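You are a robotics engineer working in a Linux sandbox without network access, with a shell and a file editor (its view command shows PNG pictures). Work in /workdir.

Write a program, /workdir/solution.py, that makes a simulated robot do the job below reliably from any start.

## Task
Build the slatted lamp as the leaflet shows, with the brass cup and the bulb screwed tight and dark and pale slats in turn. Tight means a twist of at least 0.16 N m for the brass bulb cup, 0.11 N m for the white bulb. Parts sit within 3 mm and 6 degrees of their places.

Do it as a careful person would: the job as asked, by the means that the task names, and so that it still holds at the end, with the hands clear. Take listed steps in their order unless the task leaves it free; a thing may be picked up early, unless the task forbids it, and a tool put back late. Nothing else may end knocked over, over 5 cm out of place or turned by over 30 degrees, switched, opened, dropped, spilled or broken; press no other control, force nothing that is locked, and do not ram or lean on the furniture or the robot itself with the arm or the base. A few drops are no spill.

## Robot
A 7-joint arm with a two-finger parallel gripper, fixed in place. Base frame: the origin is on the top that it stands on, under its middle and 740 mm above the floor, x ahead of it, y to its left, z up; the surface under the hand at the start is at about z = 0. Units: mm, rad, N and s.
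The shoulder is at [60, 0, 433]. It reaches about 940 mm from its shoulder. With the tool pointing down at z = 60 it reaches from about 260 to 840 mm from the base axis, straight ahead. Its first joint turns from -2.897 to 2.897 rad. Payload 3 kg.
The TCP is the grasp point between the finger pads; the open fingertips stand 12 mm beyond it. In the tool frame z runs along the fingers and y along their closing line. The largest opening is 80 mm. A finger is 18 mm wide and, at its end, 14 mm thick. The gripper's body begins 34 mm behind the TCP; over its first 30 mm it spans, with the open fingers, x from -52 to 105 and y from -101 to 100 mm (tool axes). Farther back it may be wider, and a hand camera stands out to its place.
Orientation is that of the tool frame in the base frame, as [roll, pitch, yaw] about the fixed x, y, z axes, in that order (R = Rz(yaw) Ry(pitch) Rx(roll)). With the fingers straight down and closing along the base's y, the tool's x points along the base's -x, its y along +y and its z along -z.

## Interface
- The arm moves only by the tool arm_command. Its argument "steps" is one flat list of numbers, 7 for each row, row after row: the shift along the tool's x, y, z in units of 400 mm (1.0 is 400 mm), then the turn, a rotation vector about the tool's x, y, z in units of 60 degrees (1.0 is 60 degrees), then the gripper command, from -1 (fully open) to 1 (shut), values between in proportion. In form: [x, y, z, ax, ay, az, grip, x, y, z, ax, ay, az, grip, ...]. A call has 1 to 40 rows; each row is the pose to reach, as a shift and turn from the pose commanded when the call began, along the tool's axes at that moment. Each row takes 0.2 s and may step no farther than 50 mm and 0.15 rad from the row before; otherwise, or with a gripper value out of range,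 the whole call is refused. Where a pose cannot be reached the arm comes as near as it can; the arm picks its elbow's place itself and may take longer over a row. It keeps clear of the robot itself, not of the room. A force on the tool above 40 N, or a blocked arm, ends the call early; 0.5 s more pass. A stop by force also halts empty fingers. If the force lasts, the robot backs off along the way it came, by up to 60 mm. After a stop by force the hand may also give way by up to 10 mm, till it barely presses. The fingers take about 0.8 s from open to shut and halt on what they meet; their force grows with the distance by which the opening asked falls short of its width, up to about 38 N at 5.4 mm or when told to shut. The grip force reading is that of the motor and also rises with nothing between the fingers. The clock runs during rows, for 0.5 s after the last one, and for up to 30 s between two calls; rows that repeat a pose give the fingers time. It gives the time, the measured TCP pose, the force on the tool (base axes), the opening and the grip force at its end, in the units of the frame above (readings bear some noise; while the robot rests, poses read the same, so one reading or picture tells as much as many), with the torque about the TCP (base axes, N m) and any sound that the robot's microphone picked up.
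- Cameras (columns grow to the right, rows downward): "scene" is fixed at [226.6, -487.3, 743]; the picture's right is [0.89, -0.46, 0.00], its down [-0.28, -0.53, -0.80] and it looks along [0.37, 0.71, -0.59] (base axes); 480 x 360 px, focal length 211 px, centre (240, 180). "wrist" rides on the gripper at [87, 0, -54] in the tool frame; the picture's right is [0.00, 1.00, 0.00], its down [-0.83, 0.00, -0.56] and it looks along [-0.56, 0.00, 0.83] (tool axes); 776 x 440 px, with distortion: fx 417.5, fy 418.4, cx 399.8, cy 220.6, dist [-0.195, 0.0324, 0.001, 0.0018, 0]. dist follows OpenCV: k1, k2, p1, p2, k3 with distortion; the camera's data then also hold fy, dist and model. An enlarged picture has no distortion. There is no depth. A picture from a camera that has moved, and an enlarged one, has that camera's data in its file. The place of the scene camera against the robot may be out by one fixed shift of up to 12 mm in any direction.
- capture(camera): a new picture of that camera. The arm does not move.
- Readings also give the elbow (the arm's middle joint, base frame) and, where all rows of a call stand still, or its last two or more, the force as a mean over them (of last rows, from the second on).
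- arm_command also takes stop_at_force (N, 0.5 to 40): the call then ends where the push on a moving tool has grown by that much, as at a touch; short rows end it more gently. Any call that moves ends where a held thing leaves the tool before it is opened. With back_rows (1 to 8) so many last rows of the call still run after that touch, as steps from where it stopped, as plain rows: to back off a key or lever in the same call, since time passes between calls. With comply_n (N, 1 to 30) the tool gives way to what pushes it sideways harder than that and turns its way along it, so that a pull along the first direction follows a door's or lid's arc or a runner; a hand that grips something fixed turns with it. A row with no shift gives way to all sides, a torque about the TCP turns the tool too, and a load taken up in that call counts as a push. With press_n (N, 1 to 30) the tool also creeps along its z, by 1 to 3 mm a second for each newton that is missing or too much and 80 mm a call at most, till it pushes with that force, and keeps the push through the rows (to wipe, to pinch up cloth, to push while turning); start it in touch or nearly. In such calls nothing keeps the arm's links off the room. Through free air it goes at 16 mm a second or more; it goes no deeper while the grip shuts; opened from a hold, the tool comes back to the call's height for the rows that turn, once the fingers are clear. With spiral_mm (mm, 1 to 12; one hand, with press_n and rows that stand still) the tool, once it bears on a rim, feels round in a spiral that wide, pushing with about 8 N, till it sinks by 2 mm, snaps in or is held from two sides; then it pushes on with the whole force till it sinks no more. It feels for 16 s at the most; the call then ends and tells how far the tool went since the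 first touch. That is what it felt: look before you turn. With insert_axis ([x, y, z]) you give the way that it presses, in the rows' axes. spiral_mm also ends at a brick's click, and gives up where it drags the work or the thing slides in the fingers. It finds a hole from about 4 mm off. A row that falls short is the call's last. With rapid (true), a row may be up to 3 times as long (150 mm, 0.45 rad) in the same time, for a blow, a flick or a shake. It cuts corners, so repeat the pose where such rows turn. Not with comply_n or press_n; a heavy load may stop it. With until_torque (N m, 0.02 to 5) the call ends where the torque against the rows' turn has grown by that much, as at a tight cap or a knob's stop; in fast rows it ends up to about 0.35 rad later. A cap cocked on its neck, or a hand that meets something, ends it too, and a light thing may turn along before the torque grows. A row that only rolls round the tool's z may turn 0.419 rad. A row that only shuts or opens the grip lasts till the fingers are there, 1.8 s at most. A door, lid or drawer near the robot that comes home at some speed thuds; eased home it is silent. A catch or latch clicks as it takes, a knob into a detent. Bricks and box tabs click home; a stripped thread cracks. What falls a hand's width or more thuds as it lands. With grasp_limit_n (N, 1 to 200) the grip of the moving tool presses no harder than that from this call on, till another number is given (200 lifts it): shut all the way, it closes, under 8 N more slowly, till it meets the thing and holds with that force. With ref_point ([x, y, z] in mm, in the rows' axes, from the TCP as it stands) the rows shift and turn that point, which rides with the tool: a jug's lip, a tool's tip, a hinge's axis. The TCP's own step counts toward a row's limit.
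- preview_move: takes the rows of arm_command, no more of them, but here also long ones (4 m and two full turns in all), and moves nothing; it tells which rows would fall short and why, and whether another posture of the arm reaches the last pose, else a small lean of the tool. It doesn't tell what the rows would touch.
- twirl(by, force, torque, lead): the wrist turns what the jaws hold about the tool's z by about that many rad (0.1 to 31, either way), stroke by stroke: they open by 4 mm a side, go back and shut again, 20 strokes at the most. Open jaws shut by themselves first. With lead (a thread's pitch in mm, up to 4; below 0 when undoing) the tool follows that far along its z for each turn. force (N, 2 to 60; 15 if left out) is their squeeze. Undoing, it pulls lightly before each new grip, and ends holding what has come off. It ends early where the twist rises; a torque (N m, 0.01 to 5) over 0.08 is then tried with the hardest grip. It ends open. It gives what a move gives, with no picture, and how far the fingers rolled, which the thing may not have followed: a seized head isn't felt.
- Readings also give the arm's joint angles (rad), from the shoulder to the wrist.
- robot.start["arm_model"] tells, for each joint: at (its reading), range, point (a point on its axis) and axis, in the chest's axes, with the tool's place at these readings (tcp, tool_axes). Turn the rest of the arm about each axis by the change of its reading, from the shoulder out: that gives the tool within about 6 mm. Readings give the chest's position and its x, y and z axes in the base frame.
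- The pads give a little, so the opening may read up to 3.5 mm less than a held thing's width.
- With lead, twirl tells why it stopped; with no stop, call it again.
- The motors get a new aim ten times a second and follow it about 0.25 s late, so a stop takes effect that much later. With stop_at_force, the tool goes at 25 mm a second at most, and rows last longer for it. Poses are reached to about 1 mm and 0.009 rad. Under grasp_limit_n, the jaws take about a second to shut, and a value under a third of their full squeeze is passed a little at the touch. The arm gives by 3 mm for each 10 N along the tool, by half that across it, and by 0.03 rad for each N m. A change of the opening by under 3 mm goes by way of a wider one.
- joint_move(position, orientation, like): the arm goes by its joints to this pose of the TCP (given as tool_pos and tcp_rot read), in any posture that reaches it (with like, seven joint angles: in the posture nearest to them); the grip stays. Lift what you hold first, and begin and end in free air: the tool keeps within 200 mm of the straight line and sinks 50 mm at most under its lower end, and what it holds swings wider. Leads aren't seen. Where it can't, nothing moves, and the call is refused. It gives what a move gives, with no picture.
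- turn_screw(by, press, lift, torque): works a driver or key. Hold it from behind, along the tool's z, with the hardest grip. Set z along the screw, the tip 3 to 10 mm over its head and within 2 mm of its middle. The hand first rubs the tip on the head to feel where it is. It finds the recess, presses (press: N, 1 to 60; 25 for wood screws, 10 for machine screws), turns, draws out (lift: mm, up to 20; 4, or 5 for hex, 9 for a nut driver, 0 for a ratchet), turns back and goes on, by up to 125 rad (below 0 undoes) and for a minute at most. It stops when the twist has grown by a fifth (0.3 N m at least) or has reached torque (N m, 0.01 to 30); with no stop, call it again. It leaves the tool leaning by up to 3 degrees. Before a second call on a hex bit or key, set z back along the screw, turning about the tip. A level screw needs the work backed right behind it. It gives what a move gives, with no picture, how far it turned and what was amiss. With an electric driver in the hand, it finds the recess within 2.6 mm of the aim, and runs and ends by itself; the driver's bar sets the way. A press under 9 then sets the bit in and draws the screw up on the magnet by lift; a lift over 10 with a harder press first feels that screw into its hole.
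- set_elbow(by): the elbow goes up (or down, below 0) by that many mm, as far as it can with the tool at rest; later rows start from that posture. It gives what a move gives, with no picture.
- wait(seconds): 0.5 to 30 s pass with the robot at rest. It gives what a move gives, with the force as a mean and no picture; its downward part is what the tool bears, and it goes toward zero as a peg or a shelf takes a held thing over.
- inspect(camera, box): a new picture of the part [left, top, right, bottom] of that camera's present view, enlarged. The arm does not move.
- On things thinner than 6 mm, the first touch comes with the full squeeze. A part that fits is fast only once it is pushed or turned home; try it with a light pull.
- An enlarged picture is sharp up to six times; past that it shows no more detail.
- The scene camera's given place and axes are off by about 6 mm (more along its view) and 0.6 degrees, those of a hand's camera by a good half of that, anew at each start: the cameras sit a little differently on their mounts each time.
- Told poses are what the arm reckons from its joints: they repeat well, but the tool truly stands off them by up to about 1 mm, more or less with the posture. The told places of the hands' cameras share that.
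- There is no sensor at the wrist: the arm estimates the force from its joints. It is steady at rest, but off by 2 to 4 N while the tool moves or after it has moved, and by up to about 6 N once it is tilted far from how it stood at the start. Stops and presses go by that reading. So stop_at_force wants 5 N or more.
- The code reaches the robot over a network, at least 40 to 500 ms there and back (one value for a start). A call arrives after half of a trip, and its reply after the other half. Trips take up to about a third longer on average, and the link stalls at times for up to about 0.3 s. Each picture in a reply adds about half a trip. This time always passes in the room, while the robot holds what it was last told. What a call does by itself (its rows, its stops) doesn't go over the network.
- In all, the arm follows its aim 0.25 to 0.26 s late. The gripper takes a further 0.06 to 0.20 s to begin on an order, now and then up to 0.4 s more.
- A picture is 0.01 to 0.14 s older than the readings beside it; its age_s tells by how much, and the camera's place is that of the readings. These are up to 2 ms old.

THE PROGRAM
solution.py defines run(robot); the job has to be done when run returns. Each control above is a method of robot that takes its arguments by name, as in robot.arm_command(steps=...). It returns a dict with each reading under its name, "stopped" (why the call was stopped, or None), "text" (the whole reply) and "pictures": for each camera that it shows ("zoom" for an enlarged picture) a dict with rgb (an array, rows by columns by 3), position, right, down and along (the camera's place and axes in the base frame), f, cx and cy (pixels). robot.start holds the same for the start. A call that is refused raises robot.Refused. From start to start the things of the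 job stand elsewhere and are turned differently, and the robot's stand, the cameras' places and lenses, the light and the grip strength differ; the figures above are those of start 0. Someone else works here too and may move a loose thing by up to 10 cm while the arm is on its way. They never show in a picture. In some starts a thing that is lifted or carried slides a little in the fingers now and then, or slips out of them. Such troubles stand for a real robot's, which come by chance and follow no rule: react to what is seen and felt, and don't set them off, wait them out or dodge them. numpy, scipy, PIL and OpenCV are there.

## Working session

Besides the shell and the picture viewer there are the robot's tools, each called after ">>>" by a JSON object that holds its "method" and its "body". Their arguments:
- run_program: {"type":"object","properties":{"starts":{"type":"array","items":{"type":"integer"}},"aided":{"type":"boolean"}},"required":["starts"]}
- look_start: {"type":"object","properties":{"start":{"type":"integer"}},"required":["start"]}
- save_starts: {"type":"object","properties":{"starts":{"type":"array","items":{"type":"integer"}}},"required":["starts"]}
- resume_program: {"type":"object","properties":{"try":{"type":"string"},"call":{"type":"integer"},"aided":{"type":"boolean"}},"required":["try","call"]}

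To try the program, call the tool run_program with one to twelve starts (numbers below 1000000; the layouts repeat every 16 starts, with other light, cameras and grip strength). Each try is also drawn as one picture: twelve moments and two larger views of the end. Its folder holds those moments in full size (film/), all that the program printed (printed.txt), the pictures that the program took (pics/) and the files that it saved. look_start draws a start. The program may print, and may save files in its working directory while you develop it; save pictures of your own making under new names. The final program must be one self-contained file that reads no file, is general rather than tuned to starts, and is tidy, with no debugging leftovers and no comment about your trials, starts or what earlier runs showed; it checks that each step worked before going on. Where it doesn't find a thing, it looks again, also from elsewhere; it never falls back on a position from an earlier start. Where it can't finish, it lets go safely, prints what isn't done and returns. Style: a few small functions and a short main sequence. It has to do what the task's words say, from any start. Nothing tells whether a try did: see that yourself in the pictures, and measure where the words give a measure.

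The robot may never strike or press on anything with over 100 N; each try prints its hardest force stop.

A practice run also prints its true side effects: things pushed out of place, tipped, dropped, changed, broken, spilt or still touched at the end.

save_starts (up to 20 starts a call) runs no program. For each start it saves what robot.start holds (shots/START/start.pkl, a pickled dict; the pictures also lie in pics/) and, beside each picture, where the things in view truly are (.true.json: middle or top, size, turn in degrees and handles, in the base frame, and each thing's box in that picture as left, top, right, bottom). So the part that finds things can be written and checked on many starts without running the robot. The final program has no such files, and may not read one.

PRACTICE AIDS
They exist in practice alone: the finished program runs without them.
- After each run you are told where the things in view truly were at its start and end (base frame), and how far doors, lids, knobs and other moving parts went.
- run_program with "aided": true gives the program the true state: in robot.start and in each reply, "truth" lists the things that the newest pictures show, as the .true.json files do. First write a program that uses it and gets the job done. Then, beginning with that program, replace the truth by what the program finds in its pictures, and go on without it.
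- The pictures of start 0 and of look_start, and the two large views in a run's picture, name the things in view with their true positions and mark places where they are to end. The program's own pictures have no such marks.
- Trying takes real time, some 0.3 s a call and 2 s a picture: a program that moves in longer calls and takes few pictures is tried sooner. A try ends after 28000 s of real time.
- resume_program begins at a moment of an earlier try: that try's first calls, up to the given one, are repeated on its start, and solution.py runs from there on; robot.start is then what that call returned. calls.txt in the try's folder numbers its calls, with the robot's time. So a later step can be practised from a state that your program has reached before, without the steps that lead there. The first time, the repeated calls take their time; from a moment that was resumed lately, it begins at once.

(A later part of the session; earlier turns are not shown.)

>>> {"method": "run_program", "body": {"starts": [201,208,230,231,234,236,238,239,240,241,242,243], "aided": true}}

```text
start 201: the program ran to its end; ended at 954 s after 428 calls; force stops 0; side effects: none; picture: runs/036_start201/film.png
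truly, at the start (base frame, mm): weighted lamp foot middle [492.0, 471.0, 94.0], turned 176.0 degrees; walnut cone middle [388.0, 65.0, 14.0], turned -121.0 degrees; maple ball middle [119.0, 287.0, 20.0], turned -67.0 degrees; red disc middle [497.0, 124.0, 8.0], turned 175.0 degrees; cherry spool middle [158.0, 66.0, 16.0], turned 3.0 degrees; slotted hub middle [-7.0, 283.0, 12.0], turned 108.0 degrees; walnut slat middle [540.0, 305.0, 62.0], turned 0.0 degrees; maple slat middle [660.0, 305.0, 62.0], turned 0.0 degrees; walnut slat middle [600.0, 375.0, 62.0], turned 0.0 degrees; maple slat middle [600.0, 305.0, 62.0], turned 0.0 degrees; walnut slat middle [720.0, 305.0, 62.0], turned 0.0 degrees; maple slat middle [540.0, 375.0, 62.0], turned 0.0 degrees; walnut slat middle [660.0, 375.0, 62.0], turned 0.0 degrees; maple slat middle [720.0, 375.0, 62.0], turned 0.0 degrees; brass bulb cup middle [346.0, 191.0, 24.0], turned 23.0 degrees; white bulb middle [376.0, 318.0, 40.0], turned 29.0 degrees
truly, at the end (base frame, mm): weighted lamp foot middle [492.0, 470.0, 94.0], turned 176.0 degrees; slotted hub middle [492.0, 470.0, 161.0], turned -1.0 degrees; walnut slat middle [540.0, 469.0, 207.0], turned -91.0 degrees; maple slat middle [526.0, 435.0, 207.0], turned 44.0 degrees; walnut slat middle [444.0, 470.0, 207.0], turned 89.0 degrees; maple slat middle [459.0, 504.0, 207.0], turned 44.0 degrees; walnut slat middle [493.0, 517.0, 207.0], turned 0.0 degrees; maple slat middle [527.0, 503.0, 207.0], turned -46.0 degrees; walnut slat middle [492.0, 422.0, 207.0], turned 0.0 degrees; maple slat middle [457.0, 436.0, 207.0], turned 134.0 degrees; brass bulb cup middle [492.0, 470.0, 196.0], turned 20.0 degrees; white bulb middle [492.0, 470.0, 237.0],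 turned 32.0 degrees
254 the cherry spool is not where it was
377 nudge (0, 0) 22.5 [-1.9, -1.0, 0.1]
383 nudge (2, 0) 38.7 [-2.6, -0.8, 0.8]
390 nudge (-2, 0) 38.3 [-1.4, -0.8, -0.8]
398 nudge (0, 1.5) -0.4 [-1.7, 0.1, 0.2]
876 nudge (0, 0) 0.6 [-2.0, -1.2, 4.9]
954 The lamp is built.

start 208: the program ran to its end; ended at 1011 s after 500 calls; force stops 0; side effects: none; picture: runs/036_start208/film.png
truly, at the start (base frame, mm): weighted lamp foot middle [337.0, 274.0, 94.0], turned 102.0 degrees; walnut cone middle [764.0, 421.0, 14.0], turned -52.0 degrees; maple ball middle [625.0, 89.0, 20.0], turned -80.0 degrees; red disc middle [543.0, 473.0, 8.0], turned -15.0 degrees; cherry spool middle [565.0, 263.0, 16.0], turned -47.0 degrees; slotted hub middle [664.0, 560.0, 12.0], turned 67.0 degrees; walnut slat middle [435.0, 145.0, 62.0], turned -135.0 degrees; maple slat middle [350.0, 60.0, 62.0], turned -135.0 degrees; walnut slat middle [442.0, 53.0, 62.0], turned -135.0 degrees; maple slat middle [392.0, 103.0, 62.0], turned -135.0 degrees; walnut slat middle [308.0, 18.0, 62.0], turned -135.0 degrees; maple slat middle [484.0, 96.0, 62.0], turned -135.0 degrees; walnut slat middle [400.0, 11.0, 62.0], turned -135.0 degrees; maple slat middle [357.0, -32.0, 62.0], turned -135.0 degrees; brass bulb cup middle [501.0, 47.0, 24.0], turned 69.0 degrees; white bulb middle [569.0, 380.0, 40.0], turned -139.0 degrees
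truly, at the end (base frame, mm): weighted lamp foot middle [336.0, 273.0, 94.0], turned 100.0 degrees; walnut cone middle [336.0, 273.0, 47.0], turned -55.0 degrees; maple ball middle [336.0, 273.0, 81.0], turned -46.0 degrees; slotted hub middle [336.0, 273.0, 161.0], turned 72.0 degrees; walnut slat middle [314.0, 315.0, 207.0], turned -153.0 degrees; maple slat middle [321.0, 227.0, 207.0], turned -17.0 degrees; walnut slat middle [358.0, 230.0, 207.0], turned -153.0 degrees; maple slat middle [290.0, 287.0, 207.0], turned -107.0 degrees; walnut slat middle [293.0, 251.0, 207.0], turned -62.0 degrees; maple slat middle [381.0, 258.0, 207.0], turned -108.0 degrees; walnut slat middle [378.0, 295.0, 207.0], turned -63.0 degrees; maple slat middle [350.0, 318.0, 207.0], turned -18.0 degrees; brass bulb cup middle [336.0, 273.0, 196.0], turned 89.0 degrees; white bulb middle [336.0, 273.0, 237.0], turned -120.0 degrees
114 the walnut cone or something else met the fingers too early
285 rough maple ball False reach 388 tilt 24 w 59.6 0.1 q [-0.5  0.2  1.1  2.7 -2.   0.2  2. ]
285 rough maple ball False reach 388 tilt 24 w 59.6 0.1 q [-0.5  0.2  1.1  2.7 -2.   0.2  2. ]
285 the maple ball is out of reach
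431 nudge (0, 0) 22.2 [-2.1, 0.6, 2.4]
436 nudge (2, 0) 38.5 [-0.4, 1.8, -1.6]
440 nudge (-2, 0) 38.2 [-1.3, 0.7, 3.3]
446 nudge (0, 1.5) 38.4 [-2.2, -0.5, 2.5]
450 nudge (0, -1.5) 22.1 [-0.6, 2.9, 0.7]
456 nudge (4, 0) 37.7 [-1.1, 0.8, -1.2]
457 slid birch hub [0.3, 0.09, 0.09, 0.08, -0.08, 0.38] [-1.2  0.6  1. ] [-2.7  4.7  0. ]
461 nudge (-4, 0) 38.0 [-0.3, 0.5, 2.6]
466 nudge (0, 0) 22.1 [-2.6, 2.1, -1.2]
466 the birch hub does not go in
854 slid walnut slat [0.52, 0.67, 0.67, 0.19, 0.03, 0.19] [ 0.4  0.7 -4.7] [0.2 0.1 0. ]
1010 The lamp is built.

start 230: the program ran to its end; ended at 822 s after 386 calls; force stops 0; side effects: none; picture: runs/036_start230/film.png
truly, at the start (base frame, mm): weighted lamp foot middle [375.0, 367.0, 94.0], turned -151.0 degrees; walnut cone middle [563.0, 65.0, 14.0], turned -39.0 degrees; maple ball middle [563.0, 305.0, 20.0], turned 4.0 degrees; red disc middle [468.0, 523.0, 8.0], turned 79.0 degrees; cherry spool middle [635.0, 272.0, 16.0], turned -154.0 degrees; slotted hub middle [712.0, 431.0, 12.0], turned 128.0 degrees; walnut slat middle [435.0, 145.0, 62.0], turned -135.0 degrees; maple slat middle [350.0, 60.0, 62.0], turned -135.0 degrees; walnut slat middle [442.0, 53.0, 62.0], turned -135.0 degrees; maple slat middle [392.0, 103.0, 62.0], turned -135.0 degrees; walnut slat middle [308.0, 18.0, 62.0], turned -135.0 degrees; maple slat middle [484.0, 95.0, 62.0], turned -135.0 degrees; walnut slat middle [400.0, 11.0, 62.0], turned -135.0 degrees; maple slat middle [357.0, -32.0, 62.0], turned -135.0 degrees; brass bulb cup middle [641.0, 90.0, 24.0], turned 155.0 degrees; white bulb middle [560.0, 582.0, 40.0], turned 131.0 degrees
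truly, at the end (base frame, mm): weighted lamp foot middle [375.0, 367.0, 94.0], turned -151.0 degrees; walnut cone middle [375.0, 367.0, 47.0], turned -34.0 degrees; maple ball middle [375.0, 367.0, 81.0], turned 24.0 degrees; slotted hub middle [375.0, 367.0, 161.0], turned 135.0 degrees; walnut slat middle [409.0, 334.0, 207.0], turned -136.0 degrees; maple slat middle [375.0, 320.0, 207.0], turned 179.0 degrees; walnut slat middle [341.0, 402.0, 207.0], turned -135.0 degrees; maple slat middle [423.0, 368.0, 207.0], turned -90.0 degrees; walnut slat middle [409.0, 402.0, 207.0], turned -45.0 degrees; maple slat middle [327.0, 368.0, 207.0], turned -90.0 degrees; walnut slat middle [341.0, 334.0, 207.0], turned -45.0 degrees; maple slat middle [375.0, 416.0, 207.0], turned 0.0 degrees; brass bulb cup middle [375.0, 367.0, 196.0], turned 178.0 degrees; white bulb middle [375.0, 367.0, 237.0], turned 139.0 degrees
259 nudge (0, 0) -0.6 [1.1, -0.3, 0.2]
627 the walnut slat or something else met the fingers too early
728 unwind True [0.915, -0.606, 0.024, 2.599, 0.016, 1.152, -0.014]
822 The lamp is built.

start 231: the program ran to its end; ended at 691 s after 357 calls; force stops 0; side effects: none; picture: runs/036_start231/film.png
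truly, at the start (base frame, mm): weighted lamp foot middle [498.0, -275.0, 94.0], turned -175.0 degrees; walnut cone middle [304.0, -444.0, 14.0], turned 136.0 degrees; maple ball middle [522.0, -500.0, 20.0], turned -45.0 degrees; red disc middle [522.0, -146.0, 8.0], turned -54.0 degrees; cherry spool middle [356.0, -228.0, 16.0], turned 19.0 degrees; slotted hub middle [757.0, -180.0, 12.0], turned 138.0 degrees; walnut slat middle [310.0, -305.0, 62.0], turned 180.0 degrees; maple slat middle [190.0, -305.0, 62.0], turned 180.0 degrees; walnut slat middle [250.0, -375.0, 62.0], turned 180.0 degrees; maple slat middle [250.0, -305.0, 62.0], turned 180.0 degrees; walnut slat middle [130.0, -305.0, 62.0], turned 180.0 degrees; maple slat middle [310.0, -375.0, 62.0], turned 180.0 degrees; walnut slat middle [190.0, -375.0, 62.0], turned 180.0 degrees; maple slat middle [130.0, -375.0, 62.0], turned 180.0 degrees; brass bulb cup middle [331.0, -98.0, 24.0], turned 32.0 degrees; white bulb middle [612.0, -147.0, 40.0], turned -33.0 degrees
truly, at the end (base frame, mm): weighted lamp foot middle [497.0, -275.0, 94.0], turned -177.0 degrees; walnut cone middle [497.0, -275.0, 47.0], turned 115.0 degrees; slotted hub middle [497.0, -275.0, 161.0], turned 118.0 degrees; walnut slat middle [511.0, -229.0, 207.0], turned 164.0 degrees; maple slat middle [540.0, -253.0, 207.0], turned 118.0 degrees; walnut slat middle [484.0, -321.0, 207.0], turned 163.0 degrees; maple slat middle [455.0, -297.0, 207.0], turned 118.0 degrees; walnut slat middle [451.0, -260.0, 207.0], turned -107.0 degrees; maple slat middle [475.0, -232.0, 207.0], turned -152.0 degrees; walnut slat middle [543.0, -288.0, 207.0], turned -107.0 degrees; maple slat middle [520.0, -317.0, 207.0], turned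 -153.0 degrees; brass bulb cup middle [497.0, -275.0, 196.0], turned 0.0 degrees; white bulb middle [497.0, -275.0, 237.0], turned -41.0 degrees
604 slid maple slat [0.65, -0.01, 0.69, 0.69, 0.05, 0.61] [  0.6  -0.2 -12.6] [ 0.1 -0.2  0. ]
637 nudge (0, 0) 1.9 [-0.1, 0.2, 3.5]
658 slid maple slat [0.52, 0.22, 0.27, 0.55, 0.55, 0.17] [  0.1   0.2 -13.4] [-0.2 -0.1  0. ]
691 The lamp is built.

start 234: the program ran to its end; ended at 1159 s after 513 calls; force stops 0; side effects: none; picture: runs/036_start234/film.png
truly, at the start (base frame, mm): weighted lamp foot middle [45.0, 369.0, 94.0], turned 129.0 degrees; walnut cone middle [117.0, 696.0, 14.0], turned 125.0 degrees; maple ball middle [325.0, 422.0, 20.0], turned -148.0 degrees; red disc middle [223.0, 405.0, 8.0], turned 174.0 degrees; cherry spool middle [187.0, 475.0, 16.0], turned 50.0 degrees; slotted hub middle [156.0, 818.0, 12.0], turned -172.0 degrees; walnut slat middle [205.0, 260.0, 62.0], turned -90.0 degrees; maple slat middle [205.0, 140.0, 62.0], turned -90.0 degrees; walnut slat middle [275.0, 200.0, 62.0], turned -90.0 degrees; maple slat middle [205.0, 200.0, 62.0], turned -90.0 degrees; walnut slat middle [205.0, 80.0, 62.0], turned -90.0 degrees; maple slat middle [275.0, 260.0, 62.0], turned -90.0 degrees; walnut slat middle [275.0, 140.0, 62.0], turned -90.0 degrees; maple slat middle [275.0, 80.0, 62.0], turned -90.0 degrees; brass bulb cup middle [400.0, 412.0, 24.0], turned -99.0 degrees; white bulb middle [69.0, 550.0, 40.0], turned -116.0 degrees
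truly, at the end (base frame, mm): weighted lamp foot middle [45.0, 368.0, 94.0], turned 123.0 degrees; slotted hub middle [45.0, 369.0, 161.0], turned 37.0 degrees; walnut slat middle [7.0, 340.0, 207.0], turned -53.0 degrees; maple slat middle [51.0, 416.0, 207.0], turned -8.0 degrees; walnut slat middle [83.0, 398.0, 207.0], turned -53.0 degrees; maple slat middle [93.0, 363.0, 207.0], turned -98.0 degrees; walnut slat middle [75.0, 331.0, 207.0], turned -143.0 degrees; maple slat middle [-2.0, 375.0, 207.0], turned -98.0 degrees; walnut slat middle [16.0, 407.0, 207.0], turned -143.0 degrees; maple slat middle [39.0, 321.0, 207.0], turned -8.0 degrees; brass bulb cup middle [45.0, 368.0, 196.0], turned -88.0 degrees; white bulb middle [45.0, 368.0, 237.0], turned -105.0 degrees
156 the maple ball is not where it was
244 stop stopped in row 8: the held thing left the tool; the commanded pose is  thud False [173.7, 403.5, 237.1] tilt 0 [-0.9, -1.2, -0.2] [1.426, 0.002, -0.131, 2.67, -0.014, 0.468, -0.496]
244 the red disc has left the fingers
313 the red disc or something else met the fingers too early
384 rough red disc True reach 437 tilt 16 w 49.7 29.0 q [ 1.9  0.8 -0.4  2.2  0.7  0.6 -0.3]
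933 there is no way to bring the walnut slat to its place
963 there is no way to bring the walnut slat to its place
1159 The lamp is built.

start 236: the program ran to its end; ended at 952 s after 500 calls; force stops 0; side effects: none; picture: runs/036_start236/film.png
truly, at the start (base frame, mm): weighted lamp foot middle [571.0, 189.0, 94.0], turned 0.0 degrees; walnut cone middle [367.0, 141.0, 14.0], turned -125.0 degrees; maple ball middle [439.0, 255.0, 20.0], turned -156.0 degrees; red disc middle [526.0, 334.0, 8.0], turned -1.0 degrees; cherry spool middle [301.0, 338.0, 16.0], turned 97.0 degrees; slotted hub middle [234.0, 84.0, 12.0], turned -64.0 degrees; walnut slat middle [690.0, 255.0, 62.0], turned 0.0 degrees; maple slat middle [810.0, 255.0, 62.0], turned 0.0 degrees; walnut slat middle [750.0, 325.0, 62.0], turned 0.0 degrees; maple slat middle [750.0, 255.0, 62.0], turned 0.0 degrees; walnut slat middle [870.0, 255.0, 62.0], turned 0.0 degrees; maple slat middle [690.0, 325.0, 62.0], turned 0.0 degrees; walnut slat middle [810.0, 325.0, 62.0], turned 0.0 degrees; maple slat middle [870.0, 325.0, 62.0], turned 0.0 degrees; brass bulb cup middle [632.0, 65.0, 24.0], turned 83.0 degrees; white bulb middle [426.0, 359.0, 40.0], turned -109.0 degrees
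truly, at the end (base frame, mm): weighted lamp foot middle [472.0, -24.0, 94.0], turned 0.0 degrees; walnut cone middle [472.0, -24.0, 47.0], turned -149.0 degrees; maple ball middle [472.0, -24.0, 81.0], turned 161.0 degrees; red disc middle [472.0, -24.0, 109.0], turned -35.0 degrees; slotted hub middle [473.0, -24.0, 161.0], turned -91.0 degrees; walnut slat middle [520.0, -24.0, 207.0], turned 88.0 degrees; maple slat middle [439.0, 11.0, 207.0], turned 44.0 degrees; walnut slat middle [474.0, 24.0, 207.0], turned -1.0 degrees; maple slat middle [438.0, -57.0, 207.0], turned -46.0 degrees; walnut slat middle [424.0, -23.0, 207.0], turned -91.0 degrees; maple slat middle [508.0, 9.0, 207.0], turned -47.0 degrees; walnut slat middle [472.0, -72.0, 207.0], turned -2.0 degrees; maple slat middle [505.0, -58.0, 207.0], turned -137.0 degrees; brass bulb cup middle [472.0, -24.0, 196.0], turned 52.0 degrees; white bulb middle [472.0, -24.0, 237.0], turned -149.0 degrees
523 the walnut slat has left the fingers
524 stop stopped in row 2: the held thing left the tool; the commanded pose is  None False [689.9, 255.9, 174.9] tilt 0 [-2.1, -0.8, -1.5] [0.391, 0.735, -0.007, 1.674, 0.009, 0.728, 0.379]
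540 the maple slat is not where it was
733 rough walnut slat True reach 660 tilt 1 w 29.2 25.0 q [ 0.4  1.  -0.1  1.6  0.2  0.5 -1.5]
945 slid maple slat [0.63, 0.69, 0.62, 0.59, 0.04, 0.28] [ 0.8  0.3 -6.3] [ 0.3 -0.3  0. ]
952 The lamp is built.

start 238: the program ran to its end; ended at 861 s after 482 calls; force stops 0; side effects: none; picture: runs/036_start238/film.png
truly, at the start (base frame, mm): weighted lamp foot middle [437.0, -128.0, 94.0], turned 89.0 degrees; walnut cone middle [379.0, -318.0, 14.0], turned 162.0 degrees; maple ball middle [696.0, -308.0, 20.0], turned 172.0 degrees; red disc middle [502.0, -373.0, 8.0], turned -13.0 degrees; cherry spool middle [626.0, -145.0, 16.0], turned 179.0 degrees; slotted hub middle [812.0, -155.0, 12.0], turned 106.0 degrees; walnut slat middle [310.0, -255.0, 62.0], turned 180.0 degrees; maple slat middle [190.0, -255.0, 62.0], turned 180.0 degrees; walnut slat middle [250.0, -325.0, 62.0], turned 180.0 degrees; maple slat middle [250.0, -255.0, 62.0], turned 180.0 degrees; walnut slat middle [130.0, -255.0, 62.0], turned 180.0 degrees; maple slat middle [310.0, -325.0, 62.0], turned 180.0 degrees; walnut slat middle [190.0, -325.0, 62.0], turned 180.0 degrees; maple slat middle [130.0, -325.0, 62.0], turned 180.0 degrees; brass bulb cup middle [246.0, -170.0, 24.0], turned -88.0 degrees; white bulb middle [346.0, -399.0, 40.0], turned 103.0 degrees
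truly, at the end (base frame, mm): weighted lamp foot middle [437.0, -128.0, 94.0], turned 90.0 degrees; walnut cone middle [437.0, -128.0, 47.0], turned 140.0 degrees; maple ball middle [437.0, -128.0, 81.0], turned 171.0 degrees; slotted hub middle [437.0, -128.0, 161.0], turned 106.0 degrees; walnut slat middle [484.0, -115.0, 207.0], turned -75.0 degrees; maple slat middle [461.0, -87.0, 207.0], turned 150.0 degrees; walnut slat middle [451.0, -174.0, 207.0], turned -164.0 degrees; maple slat middle [414.0, -170.0, 207.0], turned 150.0 degrees; walnut slat middle [391.0, -141.0, 207.0], turned -74.0 degrees; maple slat middle [396.0, -104.0, 207.0], turned -119.0 degrees; walnut slat middle [424.0, -82.0, 207.0], turned -165.0 degrees; maple slat middle [479.0, -151.0, 207.0], turned -119.0 degrees; brass bulb cup middle [437.0, -128.0, 196.0], turned -83.0 degrees; white bulb middle [437.0, -128.0, 237.0], turned 152.0 degrees
100 unwind True [-0.339, -0.606, -0.012, 2.599, -0.009, 1.148, 0.01]
141 the maple ball is not where it was
195 nudge (0, 0) -2.2 [-1.1, -0.4, 2.2]
231 nudge (0, 0) -1.6 [1.0, -2.0, 2.5]
261 nudge (0, 0) 45.4 [-0.9, 1.4, 0.7]
264 nudge (2, 0) 46.9 [-0.5, 0.4, 1.5]
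270 nudge (-2, 0) -1.0 [2.1, -3.4, 2.5]
301 nudge (0, 0) 38.5 [0.1, -0.6, -0.4]
306 nudge (2, 0) 39.0 [0.6, -1.3, 1.8]
310 nudge (-2, 0) 23.0 [-1.0, 1.2, 2.6]
315 nudge (0, 1.5) 39.1 [-0.2, -0.9, 0.2]
320 nudge (0, -1.5) 39.2 [-1.1, -0.3, 2.2]
321 slid birch hub [0.38, 0.44, 0.07, 0.06, 0.01, 0.45] [-2.1 -0.3  0.7] [0.  4.6 0. ]
325 nudge (4, 0) 39.1 [-0.8, 0.8, 1.7]
330 nudge (-4, 0) 39.0 [1.0, 0.1, 0.1]
334 nudge (0, 0) 38.7 [-1.4, 0.2, 2.6]
334 the birch hub does not go in
708 nudge (0, 0) 12.4 [-0.8, 0.3, 2.3]
713 nudge (2, 0) 1.1 [-0.4, -1.2, 1.8]
861 The lamp is built.

start 239: the program ran to its end; ended at 760 s after 369 calls; force stops 0; side effects: none; picture: runs/036_start239/film.png
truly, at the start (base frame, mm): weighted lamp foot middle [420.0, -254.0, 94.0], turned 12.0 degrees; walnut cone middle [562.0, -291.0, 14.0], turned -106.0 degrees; maple ball middle [345.0, -61.0, 20.0], turned -20.0 degrees; red disc middle [826.0, -324.0, 8.0], turned 36.0 degrees; cherry spool middle [563.0, -394.0, 16.0], turned 54.0 degrees; slotted hub middle [848.0, -183.0, 12.0], turned 25.0 degrees; walnut slat middle [310.0, -255.0, 62.0], turned 180.0 degrees; maple slat middle [190.0, -255.0, 62.0], turned 180.0 degrees; walnut slat middle [250.0, -325.0, 62.0], turned 180.0 degrees; maple slat middle [250.0, -255.0, 62.0], turned 180.0 degrees; walnut slat middle [130.0, -255.0, 62.0], turned 180.0 degrees; maple slat middle [310.0, -325.0, 62.0], turned 180.0 degrees; walnut slat middle [190.0, -325.0, 62.0], turned 180.0 degrees; maple slat middle [130.0, -325.0, 62.0], turned 180.0 degrees; brass bulb cup middle [663.0, -209.0, 24.0], turned 62.0 degrees; white bulb middle [613.0, -28.0, 40.0], turned 99.0 degrees
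truly, at the end (base frame, mm): weighted lamp foot middle [419.0, -254.0, 94.0], turned 11.0 degrees; walnut cone middle [420.0, -254.0, 47.0], turned -118.0 degrees; maple ball middle [420.0, -254.0, 81.0], turned -51.0 degrees; red disc middle [419.0, -254.0, 109.0], turned 42.0 degrees; slotted hub middle [419.0, -254.0, 161.0], turned 12.0 degrees; walnut slat middle [373.0, -264.0, 207.0], turned 102.0 degrees; maple slat middle [446.0, -214.0, 207.0], turned 146.0 degrees; walnut slat middle [429.0, -301.0, 207.0], turned -168.0 degrees; maple slat middle [380.0, -228.0, 207.0], turned -123.0 degrees; walnut slat middle [467.0, -244.0, 207.0], turned -79.0 degrees; maple slat middle [393.0, -294.0, 207.0], turned 147.0 degrees; walnut slat middle [410.0, -207.0, 207.0], turned -168.0 degrees; maple slat middle [460.0, -280.0, 207.0], turned -124.0 degrees; brass bulb cup middle [419.0, -254.0, 196.0], turned 18.0 degrees; white bulb middle [419.0, -254.0, 237.0], turned 61.0 degrees
755 nudge (0, 0) 1.6 [-2.7, 0.5, 7.7]
760 The lamp is built.

start 240: the program ran to its end; ended at 807 s after 402 calls; force stops 2, the hardest at 44 N; side effects: none; picture: runs/036_start240/film.png
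truly, at the start (base frame, mm): weighted lamp foot middle [337.0, 274.0, 94.0], turned 102.0 degrees; walnut cone middle [764.0, 421.0, 14.0], turned -52.0 degrees; maple ball middle [625.0, 89.0, 20.0], turned -80.0 degrees; red disc middle [543.0, 473.0, 8.0], turned -15.0 degrees; cherry spool middle [565.0, 263.0, 16.0], turned -47.0 degrees; slotted hub middle [664.0, 560.0, 12.0], turned 67.0 degrees; walnut slat middle [435.0, 145.0, 62.0], turned -135.0 degrees; maple slat middle [350.0, 60.0, 62.0], turned -135.0 degrees; walnut slat middle [442.0, 53.0, 62.0], turned -135.0 degrees; maple slat middle [392.0, 103.0, 62.0], turned -135.0 degrees; walnut slat middle [308.0, 18.0, 62.0], turned -135.0 degrees; maple slat middle [484.0, 96.0, 62.0], turned -135.0 degrees; walnut slat middle [400.0, 11.0, 62.0], turned -135.0 degrees; maple slat middle [357.0, -32.0, 62.0], turned -135.0 degrees; brass bulb cup middle [501.0, 47.0, 24.0], turned 69.0 degrees; white bulb middle [569.0, 380.0, 40.0], turned -139.0 degrees
truly, at the end (base frame, mm): weighted lamp foot middle [336.0, 274.0, 94.0], turned 102.0 degrees; walnut cone middle [336.0, 273.0, 47.0], turned 166.0 degrees; maple ball middle [336.0, 274.0, 81.0], turned -46.0 degrees; red disc middle [337.0, 274.0, 109.0], turned -21.0 degrees; slotted hub middle [337.0, 274.0, 161.0], turned 51.0 degrees; walnut slat middle [342.0, 226.0, 207.0], turned -174.0 degrees; maple slat middle [307.0, 237.0, 207.0], turned -39.0 degrees; walnut slat middle [289.0, 269.0, 207.0], turned -84.0 degrees; maple slat middle [374.0, 244.0, 207.0], turned -129.0 degrees; walnut slat middle [332.0, 322.0, 207.0], turned -174.0 degrees; maple slat middle [300.0, 304.0, 207.0], turned -129.0 degrees; walnut slat middle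 [385.0, 279.0, 207.0], turned -84.0 degrees; maple slat middle [367.0, 312.0, 207.0], turned -39.0 degrees; brass bulb cup middle [336.0, 274.0, 196.0], turned 90.0 degrees; white bulb middle [336.0, 274.0, 237.0], turned -131.0 degrees
266 nudge (0, 0) 37.6 [1.4, 0.9, 0.0]
272 nudge (2, 0) -0.3 [3.3, 3.4, 4.8]
679 nudge (0, 0) 1.4 [0.2, -1.5, 1.3]
807 The lamp is built.

start 241: the program ran to its end; ended at 885 s after 404 calls; force stops 0; side effects: none; picture: runs/036_start241/film.png
truly, at the start (base frame, mm): weighted lamp foot middle [47.0, 460.0, 94.0], turned -130.0 degrees; walnut cone middle [351.0, 304.0, 14.0], turned 2.0 degrees; maple ball middle [350.0, 525.0, 20.0], turned 139.0 degrees; red disc middle [86.0, 612.0, 8.0], turned 41.0 degrees; cherry spool middle [199.0, 798.0, 16.0], turned -10.0 degrees; slotted hub middle [80.0, 790.0, 12.0], turned 64.0 degrees; walnut slat middle [205.0, 310.0, 62.0], turned -90.0 degrees; maple slat middle [205.0, 190.0, 62.0], turned -90.0 degrees; walnut slat middle [275.0, 250.0, 62.0], turned -90.0 degrees; maple slat middle [205.0, 250.0, 62.0], turned -90.0 degrees; walnut slat middle [205.0, 130.0, 62.0], turned -90.0 degrees; maple slat middle [275.0, 310.0, 62.0], turned -90.0 degrees; walnut slat middle [275.0, 190.0, 62.0], turned -90.0 degrees; maple slat middle [275.0, 130.0, 62.0], turned -90.0 degrees; brass bulb cup middle [231.0, 514.0, 24.0], turned -48.0 degrees; white bulb middle [193.0, 444.0, 40.0], turned -16.0 degrees
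truly, at the end (base frame, mm): weighted lamp foot middle [47.0, 460.0, 94.0], turned -131.0 degrees; slotted hub middle [47.0, 459.0, 161.0], turned 53.0 degrees; walnut slat middle [94.0, 466.0, 207.0], turned -82.0 degrees; maple slat middle [8.0, 489.0, 207.0], turned -127.0 degrees; walnut slat middle [-1.0, 453.0, 207.0], turned -82.0 degrees; maple slat middle [75.0, 498.0, 207.0], turned -37.0 degrees; walnut slat middle [53.0, 412.0, 207.0], turned -172.0 degrees; maple slat middle [18.0, 421.0, 207.0], turned -37.0 degrees; walnut slat middle [40.0, 507.0, 207.0], turned 8.0 degrees; maple slat middle [85.0, 430.0, 207.0], turned -127.0 degrees; brass bulb cup middle [47.0, 460.0, 196.0], turned -46.0 degrees; white bulb middle [47.0, 460.0, 237.0], turned 5.0 degrees
281 nudge (0, 0) 22.1 [0.6, -0.7, -0.4]
288 nudge (2, 0) 38.5 [1.9, -2.3, -0.3]
295 nudge (-2, 0) 38.9 [1.0, -1.1, 0.7]
302 nudge (0, 1.5) 39.2 [1.7, -2.2, 2.0]
308 nudge (0, -1.5) 38.3 [0.5, -2.2, 2.0]
312 nudge (4, 0) 39.1 [0.7, 0.0, -0.6]
317 nudge (-4, 0) 38.8 [-0.2, -1.4, 0.5]
324 nudge (0, 0) -0.3 [1.3, -0.6, 1.4]
836 slid maple slat [0.62, 0.69, 0.56, 0.25, 0.54, 0.27] [ 2.2 -0.2 -5.3] [ 0.5 -0.4  0. ]
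885 The lamp is built.

start 242: the program ran to its end; ended at 842 s after 425 calls; force stops 0; side effects: none; picture: runs/036_start242/film.png
truly, at the start (base frame, mm): weighted lamp foot middle [419.0, -84.0, 94.0], turned -84.0 degrees; walnut cone middle [537.0, -430.0, 14.0], turned 160.0 degrees; maple ball middle [524.0, -221.0, 20.0], turned 152.0 degrees; red disc middle [559.0, -144.0, 8.0], turned -165.0 degrees; cherry spool middle [453.0, -387.0, 16.0], turned -148.0 degrees; slotted hub middle [729.0, -149.0, 12.0], turned -119.0 degrees; walnut slat middle [310.0, -255.0, 62.0], turned 180.0 degrees; maple slat middle [190.0, -255.0, 62.0], turned 180.0 degrees; walnut slat middle [250.0, -325.0, 62.0], turned 180.0 degrees; maple slat middle [250.0, -255.0, 62.0], turned 180.0 degrees; walnut slat middle [130.0, -255.0, 62.0], turned 180.0 degrees; maple slat middle [310.0, -325.0, 62.0], turned 180.0 degrees; walnut slat middle [190.0, -325.0, 62.0], turned 180.0 degrees; maple slat middle [130.0, -325.0, 62.0], turned 180.0 degrees; brass bulb cup middle [610.0, -252.0, 24.0], turned 7.0 degrees; white bulb middle [411.0, -247.0, 40.0], turned 132.0 degrees
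truly, at the end (base frame, mm): weighted lamp foot middle [418.0, -85.0, 94.0], turned -86.0 degrees; walnut cone middle [418.0, -85.0, 47.0], turned -176.0 degrees; slotted hub middle [418.0, -85.0, 161.0], turned -123.0 degrees; walnut slat middle [409.0, -38.0, 207.0], turned -168.0 degrees; maple slat middle [444.0, -44.0, 207.0], turned 147.0 degrees; walnut slat middle [429.0, -132.0, 207.0], turned -168.0 degrees; maple slat middle [393.0, -125.0, 207.0], turned 148.0 degrees; walnut slat middle [372.0, -95.0, 207.0], turned 102.0 degrees; maple slat middle [379.0, -59.0, 207.0], turned -122.0 degrees; walnut slat middle [465.0, -75.0, 207.0], turned -78.0 degrees; maple slat middle [459.0, -111.0, 207.0], turned -123.0 degrees; brass bulb cup middle [418.0, -85.0, 196.0], turned -6.0 degrees; white bulb middle [418.0, -85.0, 237.0], turned 152.0 degrees
388 the white bulb is not where it was
670 the maple slat has left the fingers
671 stop stopped in row 2: the held thing left the tool; the commanded pose is  None False [308.7, -324.7, 156.9] tilt 0 [0.1, 1.8, -0.1] [-0.822, 0.243, -0.075, 2.674, 0.106, 0.23, -1.007]
842 The lamp is built.

start 243: the program ran to its end; ended at 854 s after 427 calls; force stops 0; side effects: none; picture: runs/036_start243/film.png
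truly, at the start (base frame, mm): weighted lamp foot middle [335.0, 246.0, 94.0], turned 155.0 degrees; walnut cone middle [469.0, 113.0, 14.0], turned -154.0 degrees; maple ball middle [460.0, 408.0, 20.0], turned -33.0 degrees; red disc middle [250.0, 115.0, 8.0], turned 111.0 degrees; cherry spool middle [505.0, 307.0, 16.0], turned 26.0 degrees; slotted hub middle [676.0, 428.0, 12.0], turned 93.0 degrees; walnut slat middle [329.0, -32.0, 62.0], turned -135.0 degrees; maple slat middle [244.0, -117.0, 62.0], turned -135.0 degrees; walnut slat middle [336.0, -124.0, 62.0], turned -135.0 degrees; maple slat middle [286.0, -74.0, 62.0], turned -135.0 degrees; walnut slat middle [202.0, -159.0, 62.0], turned -135.0 degrees; maple slat middle [378.0, -81.0, 62.0], turned -135.0 degrees; walnut slat middle [293.0, -166.0, 62.0], turned -135.0 degrees; maple slat middle [251.0, -209.0, 62.0], turned -135.0 degrees; brass bulb cup middle [525.0, 209.0, 24.0], turned 70.0 degrees; white bulb middle [395.0, 1.0, 40.0], turned -103.0 degrees
truly, at the end (base frame, mm): weighted lamp foot middle [419.0, 227.0, 94.0], turned 120.0 degrees; walnut cone middle [419.0, 227.0, 47.0], turned -178.0 degrees; maple ball middle [419.0, 227.0, 81.0], turned -83.0 degrees; slotted hub middle [419.0, 228.0, 161.0], turned 55.0 degrees; walnut slat middle [428.0, 180.0, 207.0], turned -169.0 degrees; maple slat middle [392.0, 188.0, 207.0], turned 146.0 degrees; walnut slat middle [466.0, 237.0, 207.0], turned -80.0 degrees; maple slat middle [379.0, 255.0, 207.0], turned -124.0 degrees; walnut slat middle [410.0, 275.0, 207.0], turned 11.0 degrees; maple slat middle [458.0, 201.0, 207.0], turned -124.0 degrees; walnut slat middle [371.0, 219.0, 207.0], turned -79.0 degrees; maple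 slat middle [446.0, 268.0, 207.0], turned -35.0 degrees; brass bulb cup middle [419.0, 227.0, 196.0], turned 27.0 degrees; white bulb middle [419.0, 227.0, 237.0], turned -60.0 degrees
109 the walnut cone or something else met the fingers too early
134 the oak foot is not where it was
704 nudge (0, 0) 0.3 [2.7, -1.2, 5.8]
854 The lamp is built.
```

```bash
cd /workdir; cp -r /tmp/src_036 dev/src_036; for r in 201 241 238; do echo == $r; awk '/look birch hub/{p=1} /seat birch hub/{print; exit} p' runs/036_start$r/all.txt | cut -c1-150 | head -42; done
```

```text
== 201
 346.6 #35    look birch hub 0.98 [-1.4  0.7  0.3]
 352.6 #35    pick birch hub True reach 291 tilt 0 w 31.2 36.1 q [ 0.8  0.8  0.6  2.6 -2.   0.5 -1.5]
 364.0 #36    lamp 0.91 [0.9 1. ]
 364.0 #36    base 0.97 [ 0.6 -0.1  0. ]
 364.0 #36    hand birch hub [0.98, 0.68, 0.68, 0.06, 0.05, 0.63] [-0.3 -0.4  0.1] [-0.  -0.1  0. ]
 365.9 #37    lamp 0.97 [-0.4 -0.2]
 365.9 #37    base 0.97 [ 0.2 -0.1  0. ]
 365.9 #37    hand birch hub [0.99, 0.69, 0.07, 0.05, 0.05, 0.64] [ 0.6 -0.3 -0.4] [-0.  -0.2 -0. ]
 370.7 #37    stop stopped in row 1: touch; the commanded pose now lies on the row's line None False [493.9, 469.7, 213.3] tilt 0 [-1.4, -1.0, -1.7] 
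 370.7 #37    lower (0, 0) 37.9 [-1.4, -1.0, -1.7]
 371.8 #38    hand birch hub [0.98, 0.6, 0.14, 0.0, 0.01, 0.63] [ 1.8 -0.3  0.1] [1.5 5.7 0. ]
 377.2 #38    stop stopped in row 2: touch; the commanded pose now lies on the row's line None False [491.2, 471.5, 197.4] tilt 6 [-1.9, -1.0, 0.1] 
 377.2 #38 nudge (0, 0) 22.5 [-1.9, -1.0, 0.1]
 378.2 #39    hand birch hub [0.97, 0.66, 0.41, -0.03, -0.06, 0.62] [ 1.7 -0.3  0.3] [ 1.5  5.7 -0. ]
 383.1 #39    stop stopped in row 1: touch; the commanded pose now lies on the row's line None False [489.8, 472.3, 213.2] tilt 6 [-2.6, -0.8, 0.8] 
 383.1 #39 nudge (2, 0) 38.7 [-2.6, -0.8, 0.8]
 384.2 #40    hand birch hub [0.89, 0.59, 0.45, -0.01, 0.01, 0.53] [ 1.3 -0.3  0.7] [ 1.   3.5 -0. ]
 390.0 #40    stop stopped in row 1: touch; the commanded pose now lies on the row's line None False [493.8, 470.7, 212.4] tilt 4 [-1.4, -0.8, -0.8] 
 390.0 #40 nudge (-2, 0) 38.3 [-1.4, -0.8, -0.8]
 391.0 #41    hand birch hub [0.89, 0.16, 0.15, -0.03, -0.03, 0.56] [2.4 0.  0. ] [1.8 6.7 0. ]
 398.5 #41    stop stopped in row 2: touch; the commanded pose now lies on the row's line None False [491.3, 470.7, 174.4] tilt 7 [-1.7, 0.1, 0.2] 
 398.5 #41 nudge (0, 1.5) -0.4 [-1.7, 0.1, 0.2]
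 401.2 #42    lamp 0.97 [-0.2  0.1]
 401.2 #42    seat birch hub 0.96 [ 0.2 -0.4 -0.2]
== 241
 254.6 #30    look birch hub 0.97 [1.  0.3 0.3]
 260.2 #30    pick birch hub True reach 791 tilt 8 w 30.6 42.5 q [ 1.6  1.4 -0.   0.8  0.1  0.8 -0.1]
 265.9 #31    lamp 0.9 [-0.1 -0.4]
 265.9 #31    base 0.89 [-0.1 -0.3  0. ]
 265.9 #31    hand birch hub [0.95, 0.65, 0.65, 0.04, 0.04, 0.6] [ 0.  -0.6  0.7] [0.6 0.  0. ]
 268.0 #32    lamp 0.88 [-0.1 -0. ]
 268.0 #32    base 0.81 [-0.   0.1  0. ]
 268.0 #32    hand birch hub [0.99, 0.69, 0.05, 0.04, 0.04, 0.64] [ 0.2 -0.4  0.1] [ 0.1 -0.  -0. ]
 273.5 #32    stop stopped in row 2: touch; the commanded pose now lies on the row's line None False [46.4, 460.0, 198.8] tilt 8 [1.7, -1.5, 1.2] 
 273.5 #32    lower (0, 0) 22.1 [1.7, -1.5, 1.2]
 274.6 #33    hand birch hub [0.75, 0.46, 0.46, 0.02, 0.01, 0.41] [ 0.8 -0.5 -0.1] [ 1.8 -0.  -0. ]
 281.3 #33    stop stopped in row 2: touch; the commanded pose now lies on the row's line None False [47.2, 461.1, 199.0] tilt 6 [0.6, -0.7, -0.4] 
 281.3 #33 nudge (0, 0) 22.1 [0.6, -0.7, -0.4]
 282.4 #34    hand birch hub [0.76, 0.46, 0.46, 0.0, 0.02, 0.41] [ 0.6 -0.5  0.3] [ 1.5 -0.  -0. ]
 288.0 #34    stop stopped in row 1: touch; the commanded pose now lies on the row's line None False [46.6, 463.1, 215.0] tilt 7 [1.9, -2.3, -0.3] 
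 288.0 #34 nudge (2, 0) 38.5 [1.9, -2.3, -0.3]
 289.1 #35    hand birch hub [0.77, 0.47, 0.03, 0.04, 0.03, 0.42] [ 0.5 -0.5  0.3] [ 0.2  0.  -0. ]
 294.9 #35    stop stopped in row 1: touch; the commanded pose now lies on the row's line None False [45.5, 457.8, 215.3] tilt 8 [1.0, -1.1, 0.7] 
 294.9 #35 nudge (-2, 0) 38.9 [1.0, -1.1, 0.7]
 295.9 #36    hand birch hub [0.76, 0.46, 0.14, 0.02, -0.0, 0.41] [ 0.2 -0.6  0.7] [ 0.3  0.  -0. ]
 301.8 #36    stop stopped in row 1: touch; the commanded pose now lies on the row's line None False [44.7, 460.4, 215.3] tilt 8 [1.7, -2.2, 2.0] 
 301.8 #36 nudge (0, 1.5) 39.2 [1.7, -2.2, 2.0]
 302.9 #37    hand birch hub [0.76, 0.45, 0.04, 0.04, 0.04, 0.41] [ 0.6 -0.3 -0. ] [-0.1 -0.   0. ]
 307.7 #37    stop stopped in row 1: touch; the commanded pose now lies on the row's line None False [48.3, 459.8, 215.1] tilt 8 [0.5, -2.2, 2.0] 
 307.7 #37 nudge (0, -1.5) 38.3 [0.5, -2.2, 2.0]
 308.8 #38    hand birch hub [0.75, 0.45, 0.0, 0.03, 0.0, 0.4] [-0.3 -1.   1.1] [-0.4 -0.   0. ]
 312.5 #38    stop stopped in row 1: touch; the commanded pose now lies on the row's line None False [46.2, 465.2, 214.8] tilt 8 [0.7, 0.0, -0.6] 
 312.5 #38 nudge (4, 0) 39.1 [0.7, 0.0, -0.6]
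 313.6 #39    hand birch hub [0.67, 0.46, 0.04, 0.03, 0.03, 0.42] [-0.4 -0.1  0.7] [-1.9  0.   0. ]
 317.2 #39    stop stopped in row 1: touch; the commanded pose now lies on the row's line None False [45.9, 455.7, 214.8] tilt 10 [-0.2, -1.4, 0.5] 
 317.2 #39 nudge (-4, 0) 38.8 [-0.2, -1.4, 0.5]
 318.3 #40    hand birch hub [0.78, 0.47, 0.03, 0.06, 0.03, 0.43] [-0.6 -0.5  0.2] [-2.5 -0.  -0. ]
 323.6 #40    stop stopped in row 2: touch; the commanded pose now lies on the row's line None False [46.2, 460.1, 176.2] tilt 11 [1.3, -0.6, 1.4] 
 323.6 #40 nudge (0, 0) -0.3 [1.3, -0.6, 1.4]
 326.3 #41    lamp 0.86 [0.4 0.2]
 326.3 #41    seat birch hub 0.89 [-0.3 -0.1 -0.4]
== 238
 282.4 #40    look birch hub 0.98 [-3.2  0.   1.3]
 282.4 #41    look birch hub 0.99 [ 0.  -0.   0.2]
 287.7 #41    pick birch hub True reach 767 tilt 0 w 30.6 21.9 q [-0.2  1.4  0.1  0.9 -0.1  0.9 -0.2]
 293.4 #42    lamp 0.9 [ 0.3 -0.3]
 293.4 #42    base 0.88 [-0.1  0.   0. ]
 293.4 #42    hand birch hub [0.83, 0.53, 0.52, 0.03, 0.04, 0.48] [-0.3  0.3 -0. ] [-0. -0. -0.]
 294.7 #43    lamp 0.91 [-0.2 -0.3]
 294.7 #43    base 0.95 [-0.  0.  0.]
 294.7 #43    hand birch hub [0.83, 0.53, 0.53, 0.03, 0.03, 0.48] [-0.6 -0.5  0.3] [ 0. -0.  0.]
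 297.4 #43    stop stopped in row 1: touch; the commanded pose now lies on the row's line None False [436.9, -128.9, 214.3] tilt 0 [-0.5, -1.2, -0.8] 
 297.4 #43    lower (0, 0) 39.5 [-0.5, -1.2, -0.8]
 298.2 #44    hand birch hub [0.81, 0.51, 0.5, 0.03, 0.03, 0.46] [-0.9 -0.5  0.1] [-0.   1.2 -0. ]
 300.9 #44    stop stopped in row 1: touch; the commanded pose now lies on the row's line None False [436.7, -128.7, 213.5] tilt 1 [0.1, -0.6, -0.4] 
 300.9 #44 nudge (0, 0) 38.5 [0.1, -0.6, -0.4]
 301.7 #45    hand birch hub [0.81, 0.51, 0.07, 0.06, 0.05, 0.46] [-1.1 -0.1 -0.1] [-0.   1.7  0. ]
 306.1 #45    stop stopped in row 1: touch; the commanded pose now lies on the row's line None False [439.6, -129.1, 214.2] tilt 2 [0.6, -1.3, 1.8] 
 306.1 #45 nudge (2, 0) 39.0 [0.6, -1.3, 1.8]
 306.9 #46    hand birch hub [0.82, 0.52, 0.08, 0.09, 0.03, 0.46] [-1.3 -0.3  0.1] [ 0.   2.6 -0. ]
 310.2 #46    stop stopped in row 2: touch; the commanded pose now lies on the row's line None False [435.4, -128.9, 198.0] tilt 3 [-1.0, 1.2, 2.6] 
 310.2 #46 nudge (-2, 0) 23.0 [-1.0, 1.2, 2.6]
 311.0 #47    hand birch hub [0.82, 0.5, 0.06, 0.05, 0.06, 0.46] [-1.4 -0.3  0.5] [-0.   2.6  0. ]
 314.6 #47    stop stopped in row 1: touch; the commanded pose now lies on the row's line None False [436.5, -128.2, 213.7] tilt 3 [-0.2, -0.9, 0.2] 
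 314.6 #47 nudge (0, 1.5) 39.1 [-0.2, -0.9, 0.2]
 315.3 #48    hand birch hub [0.81, 0.5, 0.08, 0.07, 0.07, 0.45] [-1.7 -0.4  0.4] [-0.   3.1 -0. ]
 319.9 #48    stop stopped in row 1: touch; the commanded pose now lies on the row's line None False [437.4, -130.1, 213.9] tilt 3 [-1.1, -0.3, 2.2] 
 319.9 #48 nudge (0, -1.5) 39.2 [-1.1, -0.3, 2.2]
 320.6 #49 slid birch hub [0.38, 0.44, 0.07, 0.06, 0.01, 0.45] [-2.1 -0.3  0.7] [0.  4.6 0. ]
 324.9 #49    stop stopped in row 1: touch; the commanded pose now lies on the row's line None False [440.7, -129.6, 213.5] tilt 4 [-0.8, 0.8, 1.7] 
 324.9 #49 nudge (4, 0) 39.1 [-0.8, 0.8, 1.7]
 325.7 #50    hand birch hub [0.8, 0.5, 0.02, 0.03, 0.01, 0.44] [-0.4  0.3 -0.1] [0.  1.1 0. ]
 330.0 #50    stop stopped in row 1: touch; the commanded pose now lies on the row's line None False [432.9, -129.6, 213.5] tilt 6 [1.0, 0.1, 0.1] 
 330.0 #50 nudge (-4, 0) 39.0 [1.0, 0.1, 0.1]
 330.8 #51    hand birch hub [0.8, 0.5, 0.04, 0.02, 0.03, 0.45] [-0.3 -0.  -0.2] [0. 1. 0.]
 333.6 #51    stop stopped in row 1: touch; the commanded pose now lies on the row's line None False [436.6, -129.7, 213.2] tilt 5 [-1.4, 0.2, 2.6] 
 333.6 #51 nudge (0, 0) 38.7 [-1.4, 0.2, 2.6]
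 334.4 #52    hand birch hub [0.79, 0.49, 0.04, 0.03, 0.05, 0.43] [-0.3  0.2  0.6] [-0.   1.1  0. ]
 334.4 #52 the birch hub does not go in
 347.0 #53    hand birch hub [0.84, 0.54, 0.54, 0.07, 0.06, 0.49] [-0.8  0.2 -0.2] [-0.3  1.1 -0. ]
 349.9 #53    lower (0, 0) 0.8 [-1.3, 0.0, 5.8]
 361.0 #54    look birch hub 0.98 [0.6 0.7 1. ]
 366.1 #54    pick birch hub True reach 608 tilt 0 w 31.7 21.4 q [ 0.   0.9 -0.1  1.8  0.2  0.4  0.5]
 371.0 #55    lamp 0.91 [0.1 1.2]
```

```bash
cd /workdir; grep -n -i -E 'force|block' runs/036_start240/calls.txt | grep -v stop_at_force | cut -c1-250 | head; head -3 runs/036_start240/calls.txt | cut -c1-300; grep -E ' stop ' runs/036_start240/all.txt | cut -c1-200
```

```text
1 1.1 s arm_command
2 2.8 s joint_move
3 3.3 s preview_move
 129.3 #16    stop None thud False [335.8, 273.6, 163.6] tilt 25 [1.9, -1.2, 0.6] [0.981, 0.302, -0.187, 2.45, 0.072, 0.826, -0.061]
 259.7 #32    stop stopped in row 1: the force on the tool passed its limit at 44 N (the  None False [337.7, 274.9, 214.6] tilt 24 [0.5, 0.7, 2.0] 
 266.0 #33    stop stopped in row 1: the force on the tool passed its limit at 40 N (the  None False [335.3, 275.1, 214.5] tilt 26 [1.4, 0.9, 0.0] 
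 457.8 #43    stop stopped in row 1: touch; the commanded pose now lies on the row's line None False [336.2, 273.5, 267.5] tilt 0 [0.8, -0.4, 0.5] 
 590.0 #48    stop stopped in row 1: touch; the commanded pose now lies on the row's line None False [288.7, 268.7, 255.5] tilt 0 [0.0, -1.0, 0.1] 
 673.2 #60    stop stopped in row 1: touch; the commanded pose now lies on the row's line None False [330.7, 323.1, 268.8] tilt 16 [1.2, -2.7, 0.9] 
 678.6 #61    stop stopped in row 1: touch; the commanded pose now lies on the row's line None False [330.6, 321.4, 257.4] tilt 16 [0.2, -1.5, 1.3] 
 709.7 #65    stop stopped in row 1: touch; the commanded pose now lies on the row's line None False [299.9, 304.1, 255.6] tilt 0 [0.0, -1.7, 1.6] 
 738.1 #69    stop stopped in row 1: touch; the commanded pose now lies on the row's line None False [374.1, 243.0, 256.0] tilt 1 [1.1, -1.0, 1.4] 
 768.6 #74    stop stopped in row 1: touch; the commanded pose now lies on the row's line None False [369.2, 310.9, 255.6] tilt 1 [0.5, -0.6, 1.3] 
 802.8 #78    stop stopped in row 1: touch; the commanded pose now lies on the row's line None False [307.0, 237.0, 255.3] tilt 1 [-0.2, -0.6, 2.1] 
```

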